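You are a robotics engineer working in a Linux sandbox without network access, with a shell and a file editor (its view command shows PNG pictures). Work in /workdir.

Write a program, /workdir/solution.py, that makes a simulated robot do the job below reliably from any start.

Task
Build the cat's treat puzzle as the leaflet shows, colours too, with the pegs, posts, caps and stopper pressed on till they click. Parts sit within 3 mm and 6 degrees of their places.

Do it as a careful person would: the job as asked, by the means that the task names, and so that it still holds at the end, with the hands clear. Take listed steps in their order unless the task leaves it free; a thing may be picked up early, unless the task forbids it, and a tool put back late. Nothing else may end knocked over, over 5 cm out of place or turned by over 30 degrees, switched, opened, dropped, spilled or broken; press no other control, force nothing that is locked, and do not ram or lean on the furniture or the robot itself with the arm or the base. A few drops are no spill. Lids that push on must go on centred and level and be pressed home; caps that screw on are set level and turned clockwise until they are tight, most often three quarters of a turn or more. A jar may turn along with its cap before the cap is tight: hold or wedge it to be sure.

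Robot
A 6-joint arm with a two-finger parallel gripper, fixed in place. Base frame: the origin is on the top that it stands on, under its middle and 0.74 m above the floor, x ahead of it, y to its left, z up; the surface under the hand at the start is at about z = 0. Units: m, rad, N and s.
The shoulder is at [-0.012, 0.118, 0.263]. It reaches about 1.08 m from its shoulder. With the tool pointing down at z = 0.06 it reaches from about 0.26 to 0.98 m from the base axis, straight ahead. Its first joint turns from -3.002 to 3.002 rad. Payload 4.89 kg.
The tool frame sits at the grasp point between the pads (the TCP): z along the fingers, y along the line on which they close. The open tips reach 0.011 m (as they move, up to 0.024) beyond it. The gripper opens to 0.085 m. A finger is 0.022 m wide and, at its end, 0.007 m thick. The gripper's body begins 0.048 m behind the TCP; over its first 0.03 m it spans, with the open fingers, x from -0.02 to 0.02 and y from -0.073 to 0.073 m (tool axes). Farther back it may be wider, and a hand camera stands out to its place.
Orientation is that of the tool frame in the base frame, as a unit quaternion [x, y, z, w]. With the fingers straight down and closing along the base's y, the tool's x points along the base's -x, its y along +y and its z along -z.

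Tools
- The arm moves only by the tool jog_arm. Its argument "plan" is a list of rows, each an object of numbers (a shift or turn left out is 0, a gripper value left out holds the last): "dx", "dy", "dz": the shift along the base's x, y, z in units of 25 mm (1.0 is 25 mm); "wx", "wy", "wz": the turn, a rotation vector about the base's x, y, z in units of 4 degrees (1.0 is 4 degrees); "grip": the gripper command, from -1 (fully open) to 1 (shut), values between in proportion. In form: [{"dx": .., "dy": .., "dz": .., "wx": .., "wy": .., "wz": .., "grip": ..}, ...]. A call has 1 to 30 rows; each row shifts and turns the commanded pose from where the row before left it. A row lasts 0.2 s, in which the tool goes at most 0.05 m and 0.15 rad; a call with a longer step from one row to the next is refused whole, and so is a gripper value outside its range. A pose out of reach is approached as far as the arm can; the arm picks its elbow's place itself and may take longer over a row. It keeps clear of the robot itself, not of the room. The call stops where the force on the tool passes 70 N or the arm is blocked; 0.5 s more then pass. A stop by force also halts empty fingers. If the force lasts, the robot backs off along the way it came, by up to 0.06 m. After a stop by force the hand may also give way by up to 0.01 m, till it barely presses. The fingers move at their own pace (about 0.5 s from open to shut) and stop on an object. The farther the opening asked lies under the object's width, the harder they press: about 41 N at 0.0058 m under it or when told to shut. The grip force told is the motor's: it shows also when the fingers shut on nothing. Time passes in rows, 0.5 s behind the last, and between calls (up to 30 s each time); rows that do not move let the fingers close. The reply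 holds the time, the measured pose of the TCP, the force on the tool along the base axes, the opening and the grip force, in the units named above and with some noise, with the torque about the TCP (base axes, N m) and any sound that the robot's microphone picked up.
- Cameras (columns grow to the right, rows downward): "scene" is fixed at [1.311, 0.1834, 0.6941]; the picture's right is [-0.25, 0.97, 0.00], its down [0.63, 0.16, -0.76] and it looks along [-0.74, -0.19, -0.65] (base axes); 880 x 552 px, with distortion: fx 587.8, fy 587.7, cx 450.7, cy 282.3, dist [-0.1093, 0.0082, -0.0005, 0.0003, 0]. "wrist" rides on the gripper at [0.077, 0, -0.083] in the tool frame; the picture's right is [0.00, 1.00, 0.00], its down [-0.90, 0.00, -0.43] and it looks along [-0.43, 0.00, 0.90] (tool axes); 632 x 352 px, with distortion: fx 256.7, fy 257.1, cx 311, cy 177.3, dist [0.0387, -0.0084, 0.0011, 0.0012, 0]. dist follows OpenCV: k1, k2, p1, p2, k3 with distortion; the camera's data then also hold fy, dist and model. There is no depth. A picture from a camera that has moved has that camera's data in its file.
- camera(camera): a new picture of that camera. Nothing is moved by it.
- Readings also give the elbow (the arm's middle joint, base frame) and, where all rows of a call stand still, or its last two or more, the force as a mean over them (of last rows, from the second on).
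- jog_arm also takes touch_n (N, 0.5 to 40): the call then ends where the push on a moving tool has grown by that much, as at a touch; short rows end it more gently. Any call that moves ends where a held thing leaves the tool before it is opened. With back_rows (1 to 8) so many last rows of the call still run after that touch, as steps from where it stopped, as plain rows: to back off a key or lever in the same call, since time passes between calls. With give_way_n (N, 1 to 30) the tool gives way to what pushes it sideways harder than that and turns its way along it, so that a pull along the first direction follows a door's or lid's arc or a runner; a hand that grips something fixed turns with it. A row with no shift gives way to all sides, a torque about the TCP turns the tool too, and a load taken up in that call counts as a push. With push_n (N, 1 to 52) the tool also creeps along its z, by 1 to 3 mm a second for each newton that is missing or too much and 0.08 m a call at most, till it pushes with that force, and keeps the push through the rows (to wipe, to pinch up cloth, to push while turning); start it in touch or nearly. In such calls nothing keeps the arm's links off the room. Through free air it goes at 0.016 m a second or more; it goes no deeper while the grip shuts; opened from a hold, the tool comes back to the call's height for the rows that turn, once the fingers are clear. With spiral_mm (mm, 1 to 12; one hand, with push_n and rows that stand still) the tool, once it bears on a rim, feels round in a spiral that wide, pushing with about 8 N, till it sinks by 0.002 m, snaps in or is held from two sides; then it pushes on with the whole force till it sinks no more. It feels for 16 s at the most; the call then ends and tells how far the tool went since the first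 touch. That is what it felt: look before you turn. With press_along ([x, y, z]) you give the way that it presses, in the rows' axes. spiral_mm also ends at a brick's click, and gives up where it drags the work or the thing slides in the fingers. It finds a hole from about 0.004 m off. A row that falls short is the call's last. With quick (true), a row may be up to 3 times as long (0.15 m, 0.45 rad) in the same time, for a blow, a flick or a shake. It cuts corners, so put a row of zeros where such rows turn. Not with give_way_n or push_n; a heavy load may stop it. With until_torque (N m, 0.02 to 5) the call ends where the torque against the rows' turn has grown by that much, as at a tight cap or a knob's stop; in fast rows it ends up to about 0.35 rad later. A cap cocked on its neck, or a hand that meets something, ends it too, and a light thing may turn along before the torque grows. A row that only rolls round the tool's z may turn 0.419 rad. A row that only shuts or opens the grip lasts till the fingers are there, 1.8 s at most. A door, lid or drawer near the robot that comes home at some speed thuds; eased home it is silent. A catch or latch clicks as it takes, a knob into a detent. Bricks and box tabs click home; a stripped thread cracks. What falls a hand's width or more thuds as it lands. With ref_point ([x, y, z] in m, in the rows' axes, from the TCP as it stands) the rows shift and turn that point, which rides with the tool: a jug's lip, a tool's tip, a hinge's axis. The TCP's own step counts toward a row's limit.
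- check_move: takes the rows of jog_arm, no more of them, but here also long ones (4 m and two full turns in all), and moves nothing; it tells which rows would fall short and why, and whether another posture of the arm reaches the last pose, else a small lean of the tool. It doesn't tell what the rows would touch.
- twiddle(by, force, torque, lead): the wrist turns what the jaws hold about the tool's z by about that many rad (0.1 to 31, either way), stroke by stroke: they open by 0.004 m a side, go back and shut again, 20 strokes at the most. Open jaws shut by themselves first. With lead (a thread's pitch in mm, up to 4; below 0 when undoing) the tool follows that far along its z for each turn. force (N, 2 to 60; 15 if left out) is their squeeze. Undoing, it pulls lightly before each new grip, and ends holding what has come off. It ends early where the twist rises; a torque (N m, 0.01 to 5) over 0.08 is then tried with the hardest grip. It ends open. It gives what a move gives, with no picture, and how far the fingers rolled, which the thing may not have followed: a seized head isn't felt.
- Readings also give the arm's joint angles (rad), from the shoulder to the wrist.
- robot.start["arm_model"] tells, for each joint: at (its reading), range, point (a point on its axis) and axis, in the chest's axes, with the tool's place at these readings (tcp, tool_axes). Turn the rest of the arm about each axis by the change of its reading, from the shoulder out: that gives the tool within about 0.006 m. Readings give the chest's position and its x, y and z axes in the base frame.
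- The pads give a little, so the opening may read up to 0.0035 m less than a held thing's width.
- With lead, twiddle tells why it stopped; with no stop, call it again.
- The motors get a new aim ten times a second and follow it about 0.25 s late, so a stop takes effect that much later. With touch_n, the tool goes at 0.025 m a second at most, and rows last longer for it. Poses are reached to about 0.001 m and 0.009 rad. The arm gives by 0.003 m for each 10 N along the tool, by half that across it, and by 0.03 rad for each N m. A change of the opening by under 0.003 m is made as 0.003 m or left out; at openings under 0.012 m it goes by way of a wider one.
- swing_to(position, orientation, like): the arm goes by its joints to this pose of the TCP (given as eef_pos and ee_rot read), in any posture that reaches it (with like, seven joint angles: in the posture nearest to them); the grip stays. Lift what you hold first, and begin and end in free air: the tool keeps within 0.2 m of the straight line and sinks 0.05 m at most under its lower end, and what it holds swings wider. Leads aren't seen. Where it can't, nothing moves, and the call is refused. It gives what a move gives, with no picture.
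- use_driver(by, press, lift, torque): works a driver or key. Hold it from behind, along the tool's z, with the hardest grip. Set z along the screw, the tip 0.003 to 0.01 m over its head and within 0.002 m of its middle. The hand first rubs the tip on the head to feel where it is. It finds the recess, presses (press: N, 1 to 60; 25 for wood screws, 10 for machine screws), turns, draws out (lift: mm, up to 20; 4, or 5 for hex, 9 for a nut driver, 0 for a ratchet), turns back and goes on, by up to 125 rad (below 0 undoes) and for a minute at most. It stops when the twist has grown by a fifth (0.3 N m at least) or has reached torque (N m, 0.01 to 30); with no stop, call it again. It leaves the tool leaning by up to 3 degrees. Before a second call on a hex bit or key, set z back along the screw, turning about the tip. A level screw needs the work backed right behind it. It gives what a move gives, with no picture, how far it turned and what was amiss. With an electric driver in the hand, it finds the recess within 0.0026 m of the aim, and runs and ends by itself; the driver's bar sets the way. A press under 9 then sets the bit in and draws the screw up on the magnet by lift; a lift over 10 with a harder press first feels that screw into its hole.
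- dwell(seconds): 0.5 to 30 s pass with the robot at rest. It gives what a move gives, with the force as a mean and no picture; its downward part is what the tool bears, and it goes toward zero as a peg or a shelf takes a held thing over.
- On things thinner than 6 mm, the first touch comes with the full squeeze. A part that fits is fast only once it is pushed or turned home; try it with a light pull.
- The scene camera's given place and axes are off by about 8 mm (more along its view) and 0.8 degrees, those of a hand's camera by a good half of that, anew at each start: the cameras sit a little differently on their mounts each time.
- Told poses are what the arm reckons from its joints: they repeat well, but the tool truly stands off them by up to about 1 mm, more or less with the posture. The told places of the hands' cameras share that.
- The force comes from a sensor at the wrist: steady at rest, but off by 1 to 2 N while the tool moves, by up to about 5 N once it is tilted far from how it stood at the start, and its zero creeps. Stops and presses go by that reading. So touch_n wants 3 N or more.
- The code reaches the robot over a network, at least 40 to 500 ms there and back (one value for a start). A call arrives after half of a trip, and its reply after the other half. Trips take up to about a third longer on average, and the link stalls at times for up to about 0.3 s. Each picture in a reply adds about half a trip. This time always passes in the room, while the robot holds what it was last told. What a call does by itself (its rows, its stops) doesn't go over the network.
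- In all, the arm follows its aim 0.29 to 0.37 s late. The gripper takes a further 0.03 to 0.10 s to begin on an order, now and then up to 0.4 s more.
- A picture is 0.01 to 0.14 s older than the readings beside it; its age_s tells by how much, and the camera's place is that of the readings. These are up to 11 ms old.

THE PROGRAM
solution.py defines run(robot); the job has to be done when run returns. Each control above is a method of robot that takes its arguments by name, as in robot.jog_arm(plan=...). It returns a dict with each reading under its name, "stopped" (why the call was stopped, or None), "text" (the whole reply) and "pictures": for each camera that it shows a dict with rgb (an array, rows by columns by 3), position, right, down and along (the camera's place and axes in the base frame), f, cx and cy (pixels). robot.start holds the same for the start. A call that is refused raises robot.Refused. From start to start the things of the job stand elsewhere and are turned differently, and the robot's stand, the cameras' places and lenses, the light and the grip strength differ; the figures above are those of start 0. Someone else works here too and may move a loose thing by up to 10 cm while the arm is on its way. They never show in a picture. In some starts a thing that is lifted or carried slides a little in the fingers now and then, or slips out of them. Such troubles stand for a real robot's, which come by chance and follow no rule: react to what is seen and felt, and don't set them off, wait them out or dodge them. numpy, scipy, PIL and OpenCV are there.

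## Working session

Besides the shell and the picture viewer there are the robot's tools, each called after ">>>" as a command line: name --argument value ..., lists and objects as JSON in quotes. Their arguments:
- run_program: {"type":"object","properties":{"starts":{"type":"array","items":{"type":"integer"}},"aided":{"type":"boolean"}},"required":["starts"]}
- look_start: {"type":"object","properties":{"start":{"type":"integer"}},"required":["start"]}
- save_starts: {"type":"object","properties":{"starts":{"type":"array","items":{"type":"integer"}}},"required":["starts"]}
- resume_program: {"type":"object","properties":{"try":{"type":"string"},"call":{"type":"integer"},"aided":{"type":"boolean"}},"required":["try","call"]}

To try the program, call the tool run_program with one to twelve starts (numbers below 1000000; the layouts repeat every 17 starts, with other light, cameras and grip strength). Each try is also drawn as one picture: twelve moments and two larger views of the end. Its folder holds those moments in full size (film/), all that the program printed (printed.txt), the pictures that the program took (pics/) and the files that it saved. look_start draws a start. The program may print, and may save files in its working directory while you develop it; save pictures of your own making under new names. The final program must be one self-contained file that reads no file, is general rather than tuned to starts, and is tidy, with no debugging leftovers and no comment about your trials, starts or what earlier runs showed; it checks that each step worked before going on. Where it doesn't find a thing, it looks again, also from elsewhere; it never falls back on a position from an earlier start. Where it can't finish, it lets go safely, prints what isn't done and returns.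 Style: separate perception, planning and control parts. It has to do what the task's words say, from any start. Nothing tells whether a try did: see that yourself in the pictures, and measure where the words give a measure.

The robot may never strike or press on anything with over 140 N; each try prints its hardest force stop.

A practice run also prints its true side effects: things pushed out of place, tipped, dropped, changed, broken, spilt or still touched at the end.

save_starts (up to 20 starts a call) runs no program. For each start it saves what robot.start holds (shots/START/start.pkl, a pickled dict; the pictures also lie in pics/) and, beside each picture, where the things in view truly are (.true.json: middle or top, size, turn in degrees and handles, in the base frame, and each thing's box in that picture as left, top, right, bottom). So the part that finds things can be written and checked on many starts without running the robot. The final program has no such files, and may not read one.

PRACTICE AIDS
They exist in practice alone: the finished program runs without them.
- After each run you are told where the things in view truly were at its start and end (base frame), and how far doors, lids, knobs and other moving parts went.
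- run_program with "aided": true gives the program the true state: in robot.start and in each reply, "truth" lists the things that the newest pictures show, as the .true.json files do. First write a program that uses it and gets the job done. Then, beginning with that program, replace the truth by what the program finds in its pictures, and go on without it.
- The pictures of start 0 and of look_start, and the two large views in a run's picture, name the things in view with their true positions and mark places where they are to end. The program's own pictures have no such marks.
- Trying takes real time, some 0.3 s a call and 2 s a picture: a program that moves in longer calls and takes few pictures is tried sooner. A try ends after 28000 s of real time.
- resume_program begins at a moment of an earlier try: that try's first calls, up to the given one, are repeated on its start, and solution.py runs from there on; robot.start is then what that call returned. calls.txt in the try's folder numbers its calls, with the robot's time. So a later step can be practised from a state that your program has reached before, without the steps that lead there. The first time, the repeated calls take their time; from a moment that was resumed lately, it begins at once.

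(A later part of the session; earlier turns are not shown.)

```bash
cd /workdir && cat src/50_grasps.py
```

```text
# ======================================================================================
# Planning: how to take a part and how to set it down
# ======================================================================================

MOST_LEAN = 62 * DEG
GAPS_TO_TAKE = ((8 * MM, 0.0), (5 * MM, 0.35), (3 * MM, 1.0))       # beside each pad, with its cost
GAPS_TO_LEAVE = ((5 * MM, 0.0), (2.5 * MM, 0.4))


class Relief:
    """The heights of things round some points, grown by several margins: what a hand from above has to clear."""
    MARGINS = np.array([(0, -0.5), (1, 1), (2.5, 2), (4.5, 3.5), (8, 6)])       # sideways and upward, mm
    COSTS = np.array([np.inf, 6.0, 2.4, 1.1, 0.4, 0.0])

    def __init__(self, things, points):
        self.corner = points[:, :2].min(axis=0) - 0.24
        self.size = ((np.ptp(points[:, :2], axis=0) + 0.48) / MM).astype(int)
        height = np.zeros(self.size[::-1], np.float32)
        plates = [apply(t.pose, t.shape.outline) for t in things if t.shape in (BOARD, TRAY)]
        plates += [corners(low, high)[1::2] for low, high in STAND]
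        for plate in sorted(plates, key=lambda plate: plate[0, 2]):
            cells = np.round((plate[:, :2] - self.corner) / MM).astype(np.int32)
            cv2.fillConvexPoly(height, cv2.convexHull(cells), float(plate[0, 2]))
        for thing in things:
            if thing.shape not in (BOARD, TRAY):
                surface, layer = apply(thing.pose, thing.shape.surface), np.zeros_like(height)
                np.maximum.at(layer.ravel(), self._cells(surface), surface[:, 2])
                layer[[0, -1]] = layer[:, [0, -1]] = 0
                height = np.maximum(height, cv2.dilate(layer, np.ones((13, 13))) if thing.shape is LEAFLET else layer)
        self.grown = np.array([cv2.dilate(height, self._disc(r)).ravel() + up * MM for r, up in self.MARGINS], np.float32)

    @staticmethod
    def _disc(radius):
        steps = np.arange(-int(radius), int(radius) + 1)
        return (np.hypot(*np.meshgrid(steps, steps)) <= radius + 0.01).astype(np.uint8)

    def _cells(self, points):
        u, v = (np.clip((points[..., k] - self.corner[k]) / MM + 0.5, 0, self.size[k] - 1).astype(np.int32) for k in (0, 1))
        return v * self.size[0] + u

    def clears(self, points):
        return points[..., 2] > self.grown[1, self._cells(points)]

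    def depth(self, points):
        """How far points lie under the heights with their widest margins."""
        return self.grown[-1, self._cells(points)] - points[..., 2]

    def tightness(self, tools, opening):
        """For each tool pose, a cost for how near the hand comes to anything."""
        cloud, level = hand_cloud(round(opening, 3)).astype(np.float32), np.full(len(tools), len(self.MARGINS))
        for piece in (cloud[cloud[:, 2] > 0], cloud[cloud[:, 2] <= 0]):
            alive = np.flatnonzero(level)
            for rows in np.array_split(alive, len(alive) // 500 + 1):
                T = tools[rows].astype(np.float32)
                points = piece @ T[:, :3, :3].transpose(0, 2, 1) + T[:, None, :3, 3]
                cells = self._cells(points)
                i, j = np.nonzero(points[..., 2] < self.grown[-1, cells])
                np.minimum.at(level, rows[i], (points[i, j, 2] > self.grown[:, cells[i, j]]).sum(axis=0))
        return self.COSTS[level]


def plan_carry(room, start, goal, opening, load):
    """Poses of a way on which a held part keeps close over what it passes, so that it could not fall far; None if the
    arm has no such way."""
    ends = np.array([start, goal])
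    relief, hand, skin = Relief(room.things, ends[:, :3, 3]), hand_cloud(round(opening, 3)), apply(load.pose, load.shape.skin)
    line = np.array([start] + glide(start, goal, laps_between(room.arm, start, goal), pace=0.2))
    steps, span = np.arange(len(line)), (goal - start)[:3, 3] * (1, 1, 0)
    ways = []
    for bow in (0, 0.12, -0.12, 0.25, -0.25):
        way = line.copy()
        way[:, :3, 3] += np.outer(np.sin(np.linspace(0, np.pi, len(line))), bow * np.cross(Z, span))
        fingers, part = (cloud @ way[:, :3, :3].transpose(0, 2, 1) + way[:, None, :3, 3] for cloud in (hand, skin))
        foot = part[..., 2].min(axis=1)
        need = way[:, 2, 3] + np.max([relief.depth(fingers).max(axis=1) + 4 * MM, relief.depth(part).max(axis=1) + 8 * MM,
                                      BOARD.high[2] + 14 * MM - foot], axis=0)
        heights = (need - 0.01 * np.maximum(np.abs(steps[:, None] - steps) - 1, 0)).max(axis=1)
        cost = (foot + heights - way[:, 2, 3]).mean() + 0.03 * abs(bow)
        way[:, 2, 3] = heights
        ways.append((cost, [*glide(start, way[0], pace=0.2), *way[1:], *glide(way[-1], goal, pace=0.2)]))
    for _, way in sorted(ways, key=lambda way: way[0]):
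        if room.arm_room(ends)[1] >= 0 and room.arm_passes(np.array([start] + way), ends):
            return way
    return None


@dataclass(eq=False)
class Grasps:
    """Ways to hold a part by one pinch: tool poses in the part's frame, and their costs."""
    pinch: Pinch
    poses: np.ndarray
    costs: np.ndarray


def pad_contact(patch, tips, x, z):
    """For pads with their tips at some points: how many of a patch's points they cover, over what extent and where."""
    u, v = (patch @ x)[None] - (tips @ x)[:, None], (tips @ z)[:, None] - (patch @ z)[None]
    covered = (np.abs(u) < 9.6 * MM) & (v > 1.4 * MM) & (v < 34 * MM)
    share = covered / np.maximum(covered.sum(axis=1, keepdims=True), 1)
    middle = share @ patch
    extent = np.sqrt(12 * np.maximum(share @ (patch ** 2).sum(axis=1) - (middle ** 2).sum(axis=1), 0))
    return covered.sum(axis=1), extent, (share * u).sum(axis=1), middle


@functools.lru_cache(maxsize=None)
def grasps_of(shape, pinch):
    low, high = np.array(pinch.low) * MM, np.array(pinch.high) * MM
    endwise, beyond = pinch.line[2] != 0, 13 * MM * (1 - np.abs(pinch.line))
    step = 1.5 * MM if shape.is_round else 2.5 * MM
    patch, tips = lattice(low, high, step * 2 / 3), lattice(low - beyond, high + beyond, step)
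    full_count = len(lattice(np.zeros(3), np.minimum(high - low, 19 * MM), step * 2 / 3))
    full_extent = min(20 * MM, 0.9 * np.linalg.norm(high - low))
    cloud = hand_cloud(round((pinch.width + 4) * MM, 4))
    cloud = cloud[cloud[:, 2] > -60 * MM]
    poses, costs = [], []
    for pitch in [0] if endwise else np.arange(-180, 180, 5) * DEG:
        z = rot(pinch.line * pitch) @ (X if endwise else -Z)
        R = np.c_[np.cross(pinch.line, z), pinch.line, z]
        count, extent, aside, middle = pad_contact(patch, tips, R[:, 0], z)
        cost = (pinch.penalty + 2 * ramp(extent, full_extent, 0) + 3.5 * ramp(count, full_count, 0) + 50 * np.abs(aside)
                + 70 * np.hypot(*middle[:, :2].T) + 0.3 * (pitch != 0) + np.arccos(abs(np.cos(pitch))))
        keep = np.flatnonzero(extent > 0.38 * full_extent)
        origins = tips[keep] - tip_reach(pinch.width * MM) * z
        free = shape.distance((origins[:, None] + cloud @ R.T).reshape(-1, 3)).reshape(len(keep), -1).min(axis=1) > 0.9 * MM
        poses += [pose(origin, R) for origin in origins[free]]
        costs += list(cost[keep[free]])
    return Grasps(pinch, np.array(poses), np.array(costs))


def straddles(part, tool, width, opening):
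    """Whether only the pads meet a part when the hand comes down over it and closes."""
    skin = apply(part.pose, part.shape.surface[::5])
    for rise, spread_to in [(0, width + 4 * MM)] + [(h * MM, opening) for h in (0, 8, 18, 30, 45)]:
        boxes = hand_boxes(round(spread_to, 4))[:, :, None]
        if box_distance(to_local(tool, skin - rise * Z), boxes[:, 0], boxes[:, 1]).min() < 0.3 * MM:
            return False
    return True


@dataclass(eq=False)
class Goal:
    """A pose to bring a part into: its place on the board, or a free spot."""
    pose: np.ndarray
    place: Place = None
    cost: float = 0.0


@dataclass(eq=False)
class Stop:
    """A pose of the hand at which it closes on a part or lets go of it."""
    cost: float
    part: Thing
    pinch: Pinch
    tool: np.ndarray
    opening: float
    goal: Goal

    @property
    def hover(self):
        """The pose over this one in which the fingertips clear the part."""
        top = apply(self.part.pose, self.part.shape.skin)[:, 2].max()
        return shifted(self.tool, Z * max(top + 0.012 - lowest_point(self.tool, self.opening), 0.02))


def lean_costs(tools):
    lean = np.arccos(np.clip(-tools[:, 2, 2], -1, 1))
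    return np.where(lean < MOST_LEAN, 0.2 * lean + 0.7 * lean ** 2 + 5 * np.abs(tools[:, 2, 1]), np.inf)


def rough_costs(relief, frames, grasps):
    """For each pose of a part and each grasp, a cost no higher than that of the stop, from a few corners of the hand."""
    boxes = hand_boxes(grasps.pinch.width * MM)
    outmost = np.concatenate([corners(*box)[1::2] for box in boxes[[0, 1, 6, 7, 14, 15]]])
    costs = np.array([lean_costs(T @ grasps.poses) for T in frames])
    for T, row in zip(frames, costs):
        alive = np.flatnonzero(np.isfinite(row))
        tools = T @ grasps.poses[alive]
        row[alive[~relief.clears(outmost @ tools[:, :3, :3].transpose(0, 2, 1) + tools[:, None, :3, 3]).all(axis=1)]] = np.inf
    return costs


def stop_costs(room, relief, tools, width, gaps):
    """The cost of stopping in each of some tool poses with a part between the pads, and the best opening there."""
    cost, opening = lean_costs(tools), np.zeros(len(tools))
    openings = np.array([min(width + 2 * side, WIDE) for side, _ in gaps])
    for rise in (0, 0.07):
        alive = np.flatnonzero(np.isfinite(cost))
        if len(alive):
            arm_room = room.arm_room(tools[alive] + pose(rise * Z) - np.eye(4))
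            cost[alive] += np.where(arm_room > 0.004, ramp(arm_room, 0.04, 0), np.inf)
    alive = np.flatnonzero(np.isfinite(cost))
    shut = relief.tightness(tools[alive], width)
    cost[alive[np.isinf(shut)]] = np.inf
    alive, shut = alive[np.isfinite(shut)], shut[np.isfinite(shut)]
    options = np.array([np.maximum(relief.tightness(tools[alive], o), shut) + extra for o, (_, extra) in zip(openings, gaps)])
    cost[alive] += options.min(axis=0)
    opening[alive] = openings[options.argmin(axis=0)]
    return cost, opening


def plan_pickups(room, start, part, goals):
    """Stops at which a part can be taken so that it can be left at one of some goals; the best come first."""
    if not goals:
        return
    goal_poses, goal_costs = np.array([g.pose for g in goals]), np.array([g.cost for g in goals])
    here, there = Relief(room.things, part.centre[None]), Relief(room.things, goal_poses[:, :3, 3])
    frame = part.pose
    if part.shape.is_round and 3 * DEG < part.tilt < 177 * DEG:
        frame = pose(frame[:3, 3], swing(frame[:3, 1], np.cross(Z, frame[:3, 2])) @ frame[:3, :3])
        frame = part.pose @ flat_pose(0, 0, 0, yaw_of(inverse(part.pose) @ frame))
    frames = frame @ np.array(part.shape.spins)
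    batches = []
    for grasps in (grasps_of(part.shape, pinch) for pinch in part.shape.pinches):
        bound = grasps.costs + rough_costs(here, frames, grasps)
        usable = np.isfinite(bound).any(axis=0)
        leaving = rough_costs(there, goal_poses, Grasps(grasps.pinch, grasps.poses[usable], None)) + goal_costs[:, None]
        bound[:, usable] += leaving.min(axis=0)
        order = np.argsort(bound, axis=None)[:min(np.isfinite(bound).sum(), 40000)]
        batches += [(bound.flat[order[k]], grasps, np.unravel_index(order[k:k + 400], bound.shape)) for k in range(0, len(order), 400)]
    found = []
    for bound, grasps, (spins, picks) in sorted(batches, key=lambda batch: batch[0]) + [(np.inf, None, (None, None))]:
        while found and found[0].cost <= bound + 0.3:
            stop = found.pop(0)
            if straddles(stop.part, stop.tool, stop.pinch.width * MM, stop.opening):
                yield stop
        if grasps is None:
            return
        width, tools = grasps.pinch.width * MM, frames[spins] @ grasps.poses[picks]
        costs, openings = stop_costs(room, here, tools, width, GAPS_TO_TAKE)
        costs += grasps.costs[picks] + 0.01 * travel(room.arm, start, tools) + np.where(costs < Relief.COSTS[1], 0, np.inf)
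        cheapest = np.argsort(costs)[:np.isfinite(costs).sum()]
        cheapest = cheapest[np.sort(np.unique(picks[cheapest], return_index=True)[1])[:20]]
        for k in cheapest:
            ends = goal_poses @ grasps.poses[picks[k]]
            leaving = stop_costs(room, there, ends, width, GAPS_TO_LEAVE)[0]
            leaving += goal_costs + 0.01 * travel(room.arm, tools[k], ends) + np.where(leaving < Relief.COSTS[1], 0, np.inf)
            if np.isfinite(leaving).any():
                found.append(Stop(costs[k] + leaving.min(), Thing(part.shape, frames[spins[k]]), grasps.pinch, tools[k],
                                  openings[k], goals[leaving.argmin()]))
        found.sort(key=lambda stop: stop.cost)


def plan_deliveries(room, start, load, pinch, goals):
    """Stops at which a held part (a Thing in the tool frame) is at one of some goals; the best come first."""
    if not goals:
        return
    goal_poses, width = np.array([g.pose for g in goals]), pinch.width * MM
    tools = goal_poses @ inverse(load.pose)
    costs, openings = stop_costs(room, Relief(room.things, goal_poses[:, :3, 3]), tools, width, GAPS_TO_LEAVE)
    costs += np.array([g.cost for g in goals]) + 0.01 * travel(room.arm, start, tools)
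    for k in np.argsort(costs)[:np.isfinite(costs).sum()]:
        yield Stop(costs[k], Thing(load.shape, goal_poses[k]), pinch, tools[k], openings[k], goals[k])


def home_goals(table, part, places):
    """The poses in which a part sits in one of some places, if no other loose part lies there."""
    return [Goal(table.home(place).pose @ spin, place) for place in places
            if place.shape is part.shape and set(table.in_the_way(place)) <= {part} for spin in part.shape.spins]


def parking_goals(shape, spots, most_tilt=np.pi):
    """The poses in which a part can be put down at some free spots; the nearer upright, the better."""
    goals = []
    axes = [Y, -Y] if shape.is_round else [Y, -Y, X, -X]
    for (rank, spot), tilt, turn in itertools.product(enumerate(spots), shape.tilts, range(0, 360, 30)):
        for axis in (axes if tilt else axes[:1]) if tilt * DEG <= most_tilt else ():
            R = rot(Z * turn * DEG) @ rot(axis * tilt * DEG)
            goals.append(Goal(pose(spot - R @ shape.centre * (1, 1, 0) - Z * shape.lowest(R), R), None, 0.2 * rank + tilt / 25))
    return goals


def plan_presses(room, start, part):
    """Tool poses in which the shut fingertips stand on the middle of a seated part; the best come first."""
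    top = apply(part.pose, Z * part.shape.high[2])
    yaws = yaw_of(part.pose) + np.arange(0, 360, 15) * DEG
    tools = np.array([pose(top + Z * tip_reach(0), tool_rotation(yaw)) for yaw in yaws])
    costs = stop_costs(room, Relief(room.things, top[None]), tools + pose(-2 * MM * Z) - np.eye(4), 0.0, [(0.0, 0.0)])[0]
    costs += 0.03 * travel(room.arm, start, tools) + (0 if part.shape.is_round else np.abs(np.cos(yaws - yaws[0])))
    return tools[np.argsort(costs)[:np.isfinite(costs).sum()]]


def centred(load, pinch):
    """A part's pose in the tool frame once the pads have drawn it into their middle."""
    middle = (np.array(pinch.low) + pinch.high) / 2 * MM
    R = swing(load.pose[:3, :3] @ pinch.line, Y) @ load.pose[:3, :3]
    return pose(apply(load.pose, middle) * (1, 0, 1) - R @ middle, R)
```

```bash
cd /workdir && cat src/60_control.py src/70_survey.py
```

```text
# ======================================================================================
# Control: the arm, the fingers and the cameras
# ======================================================================================

STILL = {"dx": 0.0}
STIFFNESS = 3000.0              # of the arm against a push from below, N/m


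class Setback(Exception):
    """A step did not work and has to be planned anew."""


class Hand:
    """Moves the arm and the fingers, takes pictures, and keeps the newest readings."""

    def __init__(self, robot):
        self.robot = robot
        self.arm = Arm(robot.start["arm_model"], np.array(robot.start["chest position"]))
        self.wrist_camera, self.scene_camera = Camera(), Camera()
        self.clicked = False
        self._note(robot.start)
        self.idle_force = self.force

    def _note(self, reply):
        self.reply = reply
        self.tool = pose(reply["eef_pos"], Rotation.from_quat(reply["ee_rot"]).as_matrix())
        self.opening = round(reply["width"], 4)
        self.force = np.array(reply["mean force"] if "mean force" in reply else reply["ft_force"])
        self.squeeze = reply["finger_force"]
        self.clicked = self.clicked or "snap" in str(reply.get("heard"))

    def _rows(self, legs):
        rows, last = [], self.tool
        for leg in legs:
            rows += [STILL] * (2 if rows else 0)
            for T in leg:
                step = np.r_[(T[:3, 3] - last[:3, 3]) / 0.025, rotvec(T[:3, :3] @ last[:3, :3].T) / (4 * DEG)]
                rows.append(dict(zip(("dx", "dy", "dz", "wx", "wy", "wz"), step.tolist())))
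                last = T
        return rows

    def _jog(self, rows, **options):
        """Runs rows; tells whether they all ran."""
        for first in range(0, len(rows), 30):
            try:
                self._note(self.robot.jog_arm(plan=rows[first:first + 30], **options))
            except self.robot.Refused as refusal:
                raise Setback(f"a move was refused ({refusal})") from None
            if self.reply["stopped"]:
                return False
        return True

    def _line(self, goal, step):
        """Poses on the straight way to a goal, at most a step apart."""
        shift, turn = goal[:3, 3] - self.tool[:3, 3], rotvec(goal[:3, :3] @ self.tool[:3, :3].T)
        count = int(np.ceil(max(np.linalg.norm(shift) / step, np.linalg.norm(turn) / (10 * step), 1)))
        return [pose(self.tool[:3, 3] + t * shift, rot(t * turn) @ self.tool[:3, :3]) for t in np.arange(1, count + 1) / count]

    def can_follow(self, poses):
        picks = np.unique(np.linspace(0, len(poses) - 1, 28).round().astype(int))
        try:
            return not self.robot.check_move(plan=self._rows([[poses[k] for k in picks]])).get("would fall short")
        except self.robot.Refused:
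            return True

    def follow(self, legs):
        """Runs through free air along legs of poses, pausing at the corners between them."""
        if not self._jog(self._rows(legs) + [STILL]):
            raise Setback(f"a move was stopped ({self.reply['stopped']})")
        if legs and gap(self.tool, legs[-1][-1])[0] > 0.03:
            raise Setback("a move fell short")

    def creep(self, way):
        """Follows poses slowly, ready to stop at a touch."""
        if not self._jog(self._rows([way]) + [STILL], touch_n=10):
            raise Setback(f"a move was stopped ({self.reply['stopped']})")

    def withdraw(self, height):
        """Goes straight up, gently at first."""
        first = min(height, 0.016)
        leg = self._line(shifted(self.tool, Z * first), 0.004)
        self.follow([leg + glide(leg[-1], shifted(leg[-1], Z * (height - first)))])

    def feel(self, goal, force, step=0.005):
        """Goes straight toward a pose until it is there or something pushes back; tells whether something did."""
        return not self._jog(self._rows([self._line(goal, step)]), touch_n=force)

    def tap(self, over, depth, force):
        """Rises, moves to a pose and goes down from there by some depth, or until something pushes back."""
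        way = [shifted(self.tool, Z * (over[2, 3] - self.tool[2, 3]) * share) for share in (0.5, 1)]
        self._jog(self._rows([way, [over]]) + [STILL])
        self.feel(shifted(self.tool, -depth * Z), force, 2.5 * MM)

    def settle(self, goal, point=np.zeros(3)):
        """Corrects the pose in free air until a point of the tool is where it would be in a goal pose."""
        if gap(self.tool, goal)[1] > 0.4 * DEG:
            self._jog(self._rows([self._line(goal, 0.005)]) + [STILL])
        for _ in range(2):
            error = apply(goal, point) - apply(self.tool, point)
            if np.abs(error[:2]).max() > 0.6 * MM or abs(error[2]) > 2 * MM:
                self._jog(self._rows([self._line(shifted(self.tool, error), 0.005)]) + [STILL])
        if np.linalg.norm(apply(goal, point) - apply(self.tool, point)) > 4 * MM:
            raise Setback("the hand does not get to its place")
        self.idle_force = self.force

    def push(self, force, rows=8, **options):
        self._jog([STILL] * rows, push_n=force, press_along=[0, 0, -1], **options)

    def relax(self):
        """Rises until the hand no longer presses down."""
        for _ in range(4):
            load = self.force[2] - self.idle_force[2]
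            if load < 3:
                return
            self._jog(self._rows([self._line(shifted(self.tool, Z * max((load - 1) / STIFFNESS, MM)), 0.004)]) + [STILL])

    def set_opening(self, opening):
        if abs(opening - self.opening) > 1.5 * MM:
            self._jog([{"grip": float(np.clip(1 - 2 * opening / WIDE, -1, 1))}])

    def wrist_view(self):
        return View(self.robot.camera(camera="wrist")["pictures"]["wrist"], self.wrist_camera, self.tool, self.opening)

    def scene_view(self):
        return View(self.robot.camera(camera="scene")["pictures"]["scene"], self.scene_camera)


class Pilot:
    """Takes the hand, with what it carries, from place to place."""

    def __init__(self, hand, table):
        self.hand, self.table = hand, table
        self.load = self.pinch = None           # the held part, in the tool frame, and how it is held

    def room(self, *without):
        return Room(self.hand.arm, [t for t in self.table.parts + self.table.slabs if t not in without])

    def rise(self):
        height = CRUISE - lowest_point(self.hand.tool, self.hand.opening, self.load)
        if height > 3 * MM:
            self.hand.withdraw(height)

    def is_feasible(self, room, way):
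        """Has the robot check a way that comes near to the arm's limits."""
        return room.arm_room(way).min() > 0.04 or self.hand.can_follow(way)

    def carry(self, options, target):
        """Takes the held part to the first of some options that there is a way to, low if no part is astray."""
        hand, room = self.hand, self.room()
        for option in options[:4] if sum(map(self.table.missing, KIT)) <= 1 else ():
            way = plan_carry(room, hand.tool, target(option), hand.opening, self.load)
            if way and self.is_feasible(room, way):
                print("      carry", len(way), "rows, foot", np.round([1e3 * lowest_point(T, hand.opening, self.load) for T in way[::max(len(way) // 8, 1)]]))  # DEV
                hand.creep(way)
                return option
        return self.go(options, target)

    def go(self, options, target=lambda option: option, opening=None):
        """Goes to the first of some options that there is a clear way to, feeling its way down; gives that option."""
        hand, room = self.hand, self.room()
        self.rise()
        for option in itertools.islice(options, 15):
            goal = target(option)
            if opening:
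                hand.set_opening(opening(option))
                self.rise()
            above = over_parts(goal, hand.opening, self.load)
            legs = plan_path(room, hand.tool, above, hand.opening, self.load)
            if legs is not None and self.is_feasible(room, [T for leg in legs for T in leg] + [goal]):
                hand.follow(legs)
                if above[2, 3] > goal[2, 3] + MM and hand.feel(goal, 8):
                    raise Setback(f"the way down was stopped ({hand.reply['stopped']})")
                return option
        raise Setback("there is no clear way for the arm")

    def look(self, eyes, points, yaws=None):
        """A list with the view of some points from the best of some places; empty if the arm gets to none."""
        self.rise()
        if not self.load:
            self.hand.set_opening(WIDE)
        try:
            self.go(view_poses(self.room(), self.hand.tool, eyes, points, yaws))
        except Setback as setback:
            print("      no view:", setback)  # DEV
            return []
        return [self.hand.wrist_view()]

    def look_round(self, point, count, hiding):
        """Near views of a point from several sides."""
        views = []
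        for _ in range(count):
            views += self.look(eyes_round(point, hiding, [v.eye for v in views]), square_grid(0.03, 0.03) + point)
        return views

    def look_over(self, frame, sides=((-1, -1), (-1, 1), (1, 1), (1, -1))):
        """Views that together cover an area somewhat larger than a tray."""
        sides = [np.r_[side, 0] for side in sides]
        first = np.argmin([np.linalg.norm(apply(frame, side * 0.1) - self.hand.tool[:3, 3]) for side in sides])
        views = []
        for side in sides[first:] + sides[:first]:
            eye = apply(frame, side * (0.08, 0.11, 0) + 0.25 * Z)
            views += self.look(eyes_near(eye), apply(frame, square_grid(0.12, 0.06) + side * (0.03, 0.05, 0)))
        return views


# ======================================================================================
# Control: looking for things, and keeping track of them
# ======================================================================================

HIGH = 0.49                     # a height of the wrist camera at which the hand clears everything on the table


class Surveyor:
    def __init__(self, pilot):
        self.pilot, self.hand, self.table = pilot, pilot.hand, pilot.table
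        self.leaflet_in_scene = None
        self.last_seen = {}                     # kind of part -> where one was lost
        self.vain_hunts = []                    # the kinds of part that were looked for everywhere, once for each time

    def survey(self):
        """Finds all things; gives the leaflet's steps."""
        hand = self.hand
        hand.follow([glide(hand.tool, shifted(hand.tool, Z * max(HIGH - 0.09 - hand.tool[2, 3], 0.01)))])
        high, near = self.retried(self.calibrate)
        steps = leaflet_steps(*self.read_leaflet())
        self.map_parts(high, near)
        return steps

    @staticmethod
    def retried(action, times=4):
        for _ in range(times - 1):
            try:
                return action()
            except Setback as setback:
                print(f"{setback}; looking again")
        return action()

    def look_down(self, point, yaws=None):
        return self.pilot.look(eyes_near(np.r_[point[:2], HIGH]), square_grid(0.15, 0.15) + point * (1, 1, 0), yaws)

    def ring_views(self):
        board = self.table.board.pose
        return [v for spot in ((-0.3, -0.1), (-0.3, 0.25), (0.3, 0.25), (0.3, -0.1)) for v in self.look_down(apply(board, (*spot, 0)))]

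    def board_guesses(self):
        if self.table.board:
            yield self.table.board.centre
        for guess in find_slab(BOARD, [self.hand.scene_view()], np.array([0.35, 0]), 0.8, count=12)[:3]:
            yield guess.centre
        for bearing in np.array([0, -40, 40, -80, 80, -110, 110]) * DEG:
            yield 0.6 * np.array([np.cos(bearing), np.sin(bearing), 0])

    def spot_board(self):
        """Finds the board from high above; gives that view."""
        for guess in self.board_guesses():
            for view in self.look_down(guess):
                best = find_slab(BOARD, [view], guess, 0.3)[0]
                print("   board", round(best.score, 2), best.pose[:3, 3] * 1e3, yaw_of(best.pose) / DEG)  # DEV
                if best.score > (0.35 if self.table.seated else 0.45):
                    self.table.board = Thing(BOARD, levelled(best.pose))
                    return view
        raise Setback("the board was not found")

    def calibrate_on(self, views):
        board = calibrate(self.hand.wrist_camera, views, levelled(self.table.board.pose))
        self.table.board = board
        checks = [judged(BOARD, board.pose, [view], self.table.besides(board)) for view in views]
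        print("   calibrated", round(board.score, 2), board.pose[:3, 3] * 1e3, self.hand.wrist_camera.mount[:3, 3] / MM, np.array([c.score for c in checks]))  # DEV
        if len(views) < 3 or any(check.score < 0.4 and check.seen > 150 for check in checks):
            raise Setback("the views of the board disagree")

    def calibrate(self):
        """Finds the board, the leaflet and how the wrist camera sits; gives the high and the near views."""
        hand, table = self.hand, self.table
        hand.wrist_camera = Camera()
        high = [self.spot_board()]
        yaw, way = lean_and_yaw(hand.tool[:3, :3])[1], np.sign(hand.arm.solve([hand.tool])[1][0, 5])
        turns = yaw + way * np.array([75, 150, 225]) * DEG
        for turn in turns:
            high += self.look_down(table.board.centre + rot(Z * turn) @ (-0.08, 0, 0), turn + np.array([0, -0.4, 0.4]))
        self.calibrate_on(high)
        if not table.leaflet:
            self.find_leaflet(high)
        near = []
        for (x, y, z), turn in zip(((-0.12, -0.03, 0.215), (0, -0.07, 0.24), (0.12, -0.03, 0.215)), turns[::-1] - 0.5 * way):
            points = apply(table.board.pose, square_grid(0.06, 0.06) + (x * 0.6, 0, 0.02))
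            near += self.pilot.look(eyes_near(apply(table.board.pose, (x, y, z))), points, turn + np.array([0, -0.4, 0.4]))
        self.calibrate_on(high + near)
        return high, near

    def leaflet_guesses(self, views):
        board = self.table.board
        guesses = find_slab(LEAFLET, [self.hand.scene_view()], board.centre, 0.45, others=[board])[:2]
        guesses += find_slab(LEAFLET, views, board.centre, 0.45, others=[board])[:2] if views else []
        yield from sorted(guesses, key=lambda guess: -guess.score)
        yield from find_slab(LEAFLET, views + self.ring_views(), board.centre, 0.55, others=[board])[:4]

    def find_leaflet(self, views):
        for guess in self.leaflet_guesses(views):
            face = apply(guess.pose, LEAFLET.surface[::260])
            for view in self.pilot.look(eyes_near(apply(guess.pose, (0, -0.2, HIGH))), face):
                best = find_slab(LEAFLET, [view], guess.pose[:3, 3], 0.09, yaw_of(guess.pose) + np.arange(-12, 13, 4) * DEG, count=4)[0]
                print("   leaflet", round(guess.score, 2), round(best.score, 2), best.pose[:3, 3] * 1e3, yaw_of(best.pose) / DEG)  # DEV
                if best.score > 0.45:
                    self.table.leaflet = best
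                    self.leaflet_in_scene = self.leaflet_near(best, self.hand.scene_view(), 0.06)
                    balance_white(view.camera, [view], best)
                    return
        raise Setback("the leaflet was not found")

    @staticmethod
    def leaflet_near(leaflet, scene, reach):
        return find_slab(LEAFLET, [scene], leaflet.pose[:3, 3], reach, yaw_of(leaflet.pose) + np.arange(-28, 29, 4) * DEG, count=3)[0]

    def watch_leaflet(self):
        """Finds the leaflet anew if the fixed camera shows that it has moved."""
        scene, before = self.hand.scene_view(), self.leaflet_in_scene
        here = fit(LEAFLET, before.pose, [scene], stiffness((3, 3, 1), (0.2, 0.2, 1)))
        if here.score < 0.45:
            now = self.leaflet_near(before, scene, 0.13)
            if now.score > max(here.score + 0.15, 0.45) and gap(now.pose, before.pose)[0] > 0.012:
                print("   leaflet moved", round(here.score, 2), round(now.score, 2), (now.pose - before.pose)[:3, 3] * 1e3)  # DEV
                self.table.leaflet.pose = levelled(now.pose @ inverse(before.pose) @ self.table.leaflet.pose)
                self.leaflet_in_scene = now

    def read_leaflet(self):
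        for distance, aside, lift in ((0.17, 0, 0.7), (0.2, -0.4, 1.2), (0.2, 0.4, 1.2), (0.26, 0, 0.4), (0.15, 0, 1.5)):
            plan = plan_pose(self.table.leaflet)
            eye = plan[:3, 3] + distance * unit(plan[:3, 2] + aside * plan[:3, 0] + lift * Z)
            for view in self.pilot.look(eyes_near(eye), apply(plan, square_grid(0.05, 0.05))):
                colours = read_plan(view, self.table.leaflet)
                print("   plan", colours)  # DEV
                if colours:
                    return colours
            self.find_leaflet([])
        raise Setback("the leaflet could not be read")

    def tray_guesses(self, views):
        for extra in (lambda: [], self.ring_views):
            views = views + extra()
            for _ in range(2):
                yield from find_slab(TRAY, views, self.table.board.centre, 0.5, np.arange(0, 180, 4) * DEG, self.table.slabs)[:1]
            yield from find_slab(TRAY, views, self.table.board.centre, 0.5, np.arange(0, 180, 4) * DEG, self.table.slabs)[1:3]

    def map_parts(self, high, near):
        """Finds the trays, and the loose parts on and beside them."""
        table, views = self.table, list(near)
        table.trays, table.loose = [], []
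        for guess in self.tray_guesses(high):
            if any(np.linalg.norm(guess.centre - tray.centre) < 0.15 for tray in table.trays):
                continue
            over = self.pilot.look_over(guess.pose)
            if over:
                tray = find_slab(TRAY, over, guess.centre, 0.06, yaw_of(guess.pose) + np.arange(-8, 9, 4) * DEG, count=4)[0]
                print("   tray", round(guess.score, 2), round(tray.score, 2), to_local(table.board.pose, tray.pose[:3, 3]) * 1e3, len(over))  # DEV
                views += over
                table.trays += [tray] * (tray.score > 0.4)
            if len(table.trays) == 2:
                break
        high.clear()
        centres = [apply(slab.pose, (x, y, 0)) for slab in (table.board, *table.trays) for x in (-0.07, 0.07) for y in (-0.08, 0.08)]
        table.search(views, tiles_near(centres, 0.15), list(KIT))
        print("   parts", [(t.shape.name, round(t.score, 2), round(t.tilt / DEG)) for t in table.loose if t.score < 0.6 or t.tilt > 0.1], "missing", [s.name for s in KIT if table.missing(s)])  # DEV

    def resurvey(self):
        """Finds the board, the trays and the loose parts anew."""
        high = [self.spot_board()]
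        for side in (-0.15, 0.15):
            high += self.look_down(apply(self.table.board.pose, (side, 0, 0)))
        self.track(self.table.board, high)
        self.map_parts(high, [])

    def track(self, slab, views, others=()):
        """Fits the board or a tray to new views; tells whether it is still about where it was."""
        others = self.table.besides(slab) + list(others)
        prior = stiffness((1.5, 1.5, 0.15), (0.03, 0.03, 0.6))
        now = fit(slab.shape, levelled(slab.pose), views, prior, others, (7, 5, 3, 2, 1.5))
        print("      track", slab.shape.name, round(now.score, 2), round(now.seen), (now.pose - slab.pose)[:3, 3] * 1e3, round(wrap(yaw_of(now.pose) - yaw_of(slab.pose)) / DEG, 2))  # DEV
        if now.score > 0.4:
            slab.pose = now.pose
        return now.score > 0.3 or now.seen < 60

    def refresh(self, views, point, target=None):
        """Fits what lies round a point to new views, and drops the parts that are gone from there; gives their kinds."""
        table, gone = self.table, []
        for slab in (table.board, *table.trays):
            if slab.distance(point[None])[0] < 0.06 and not self.track(slab, views):
                print(f"the {slab.shape.name} has moved")
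                self.resurvey()
                raise Setback("things have been moved")
        for part in [t for t in table.loose if np.linalg.norm(t.centre - point) < 0.1]:
            showing = views_of(part.centre, views)
            if len(showing) < 2 and part is not target:
                continue
            now = table.refined(part.shape, part.pose, showing, table.besides(part))
            if part is target or now.score < 0.5: print("      refit", part.shape.name, round(now.score, 2), round(now.seen), (now.centre - part.centre) * 1e3, "tilt", round(now.tilt / DEG, 1))  # DEV
            if now.score > (LIKELY if part is target else SURE):
                part.pose, part.score = now.pose, now.score
            elif part is target or now.score < LOST and now.seen > 80:
                self.lose(part)
                gone.append(part.shape)
        return gone

    def lose(self, part):
        if part in self.table.loose:
            self.table.loose.remove(part)
        self.last_seen[part.shape] = part.centre

    def examine(self, part):
        """Looks closely at a part and round it; gives the views, or None if it is not there."""
        table = self.table
        views = self.pilot.look_round(part.centre, 2 if part.tilt < 5 * DEG else 3, table.besides(part))
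        gone = self.refresh(views, part.centre, part)
        known = list(table.loose)
        if gone:
            table.search(views, tiles_near([part.centre], 0.1), gone)
        for found in [t for t in table.loose if t not in known and t.shape is part.shape]:
            if part not in table.loose and found.score > SURE and np.linalg.norm(found.centre - part.centre) < 0.03:
                part.pose, part.score = found.pose, found.score
                table.loose[table.loose.index(found)] = part
        return views if part in table.loose else None

    def hunt(self, shape):
        """Looks for a missing part: first where one was lost, then farther and farther away."""
        table = self.table
        if self.vain_hunts.count(shape) > 1:
            return False
        origin = self.last_seen.get(shape, table.board.centre) * (1, 1, 0)
        around = [spot for spot in apply(levelled(table.board.pose), lattice((-0.55, -0.3, 0), (0.55, 0.3, 0), 0.26))
                  if 0.2 < np.linalg.norm(spot[:2] - self.hand.arm.shoulder[:2]) < 1.0 and table.leaflet.distance(spot[None])[0] > 0.03]
        for spot in [origin] + sorted(around, key=lambda spot: np.linalg.norm(spot - origin)):
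            known = list(table.loose)
            views = self.pilot.look_over(flat_pose(*spot, yaw_of(table.board.pose) + len(self.vain_hunts) * np.pi / 4))
            self.refresh(views, spot)
            table.search(views, tiles_near([spot], 0.15), [shape])
            print("   hunt", shape.name, spot, [(round(t.score, 2), t.centre * 1e3, round(t.tilt / DEG)) for t in table.loose if t not in known])  # DEV
            for part in [t for t in table.loose if t not in known]:
                if part.score < SURE:
                    self.examine(part)
            if any(t.shape is shape and t not in known for t in table.loose):
                return True
        self.vain_hunts.append(shape)
        return False

    def find_spots(self, point):
        """Free spots on the trays, those on the nearer tray first."""
        spots = []
        for tray in sorted(self.table.trays, key=lambda tray: np.linalg.norm(tray.centre - point)):
            views = self.pilot.look_over(tray.pose, ((0, -1), (0, 1))) if len(spots) < 2 else []
            spots += free_spots(self.table, tray, views) if views else []
        return spots
```

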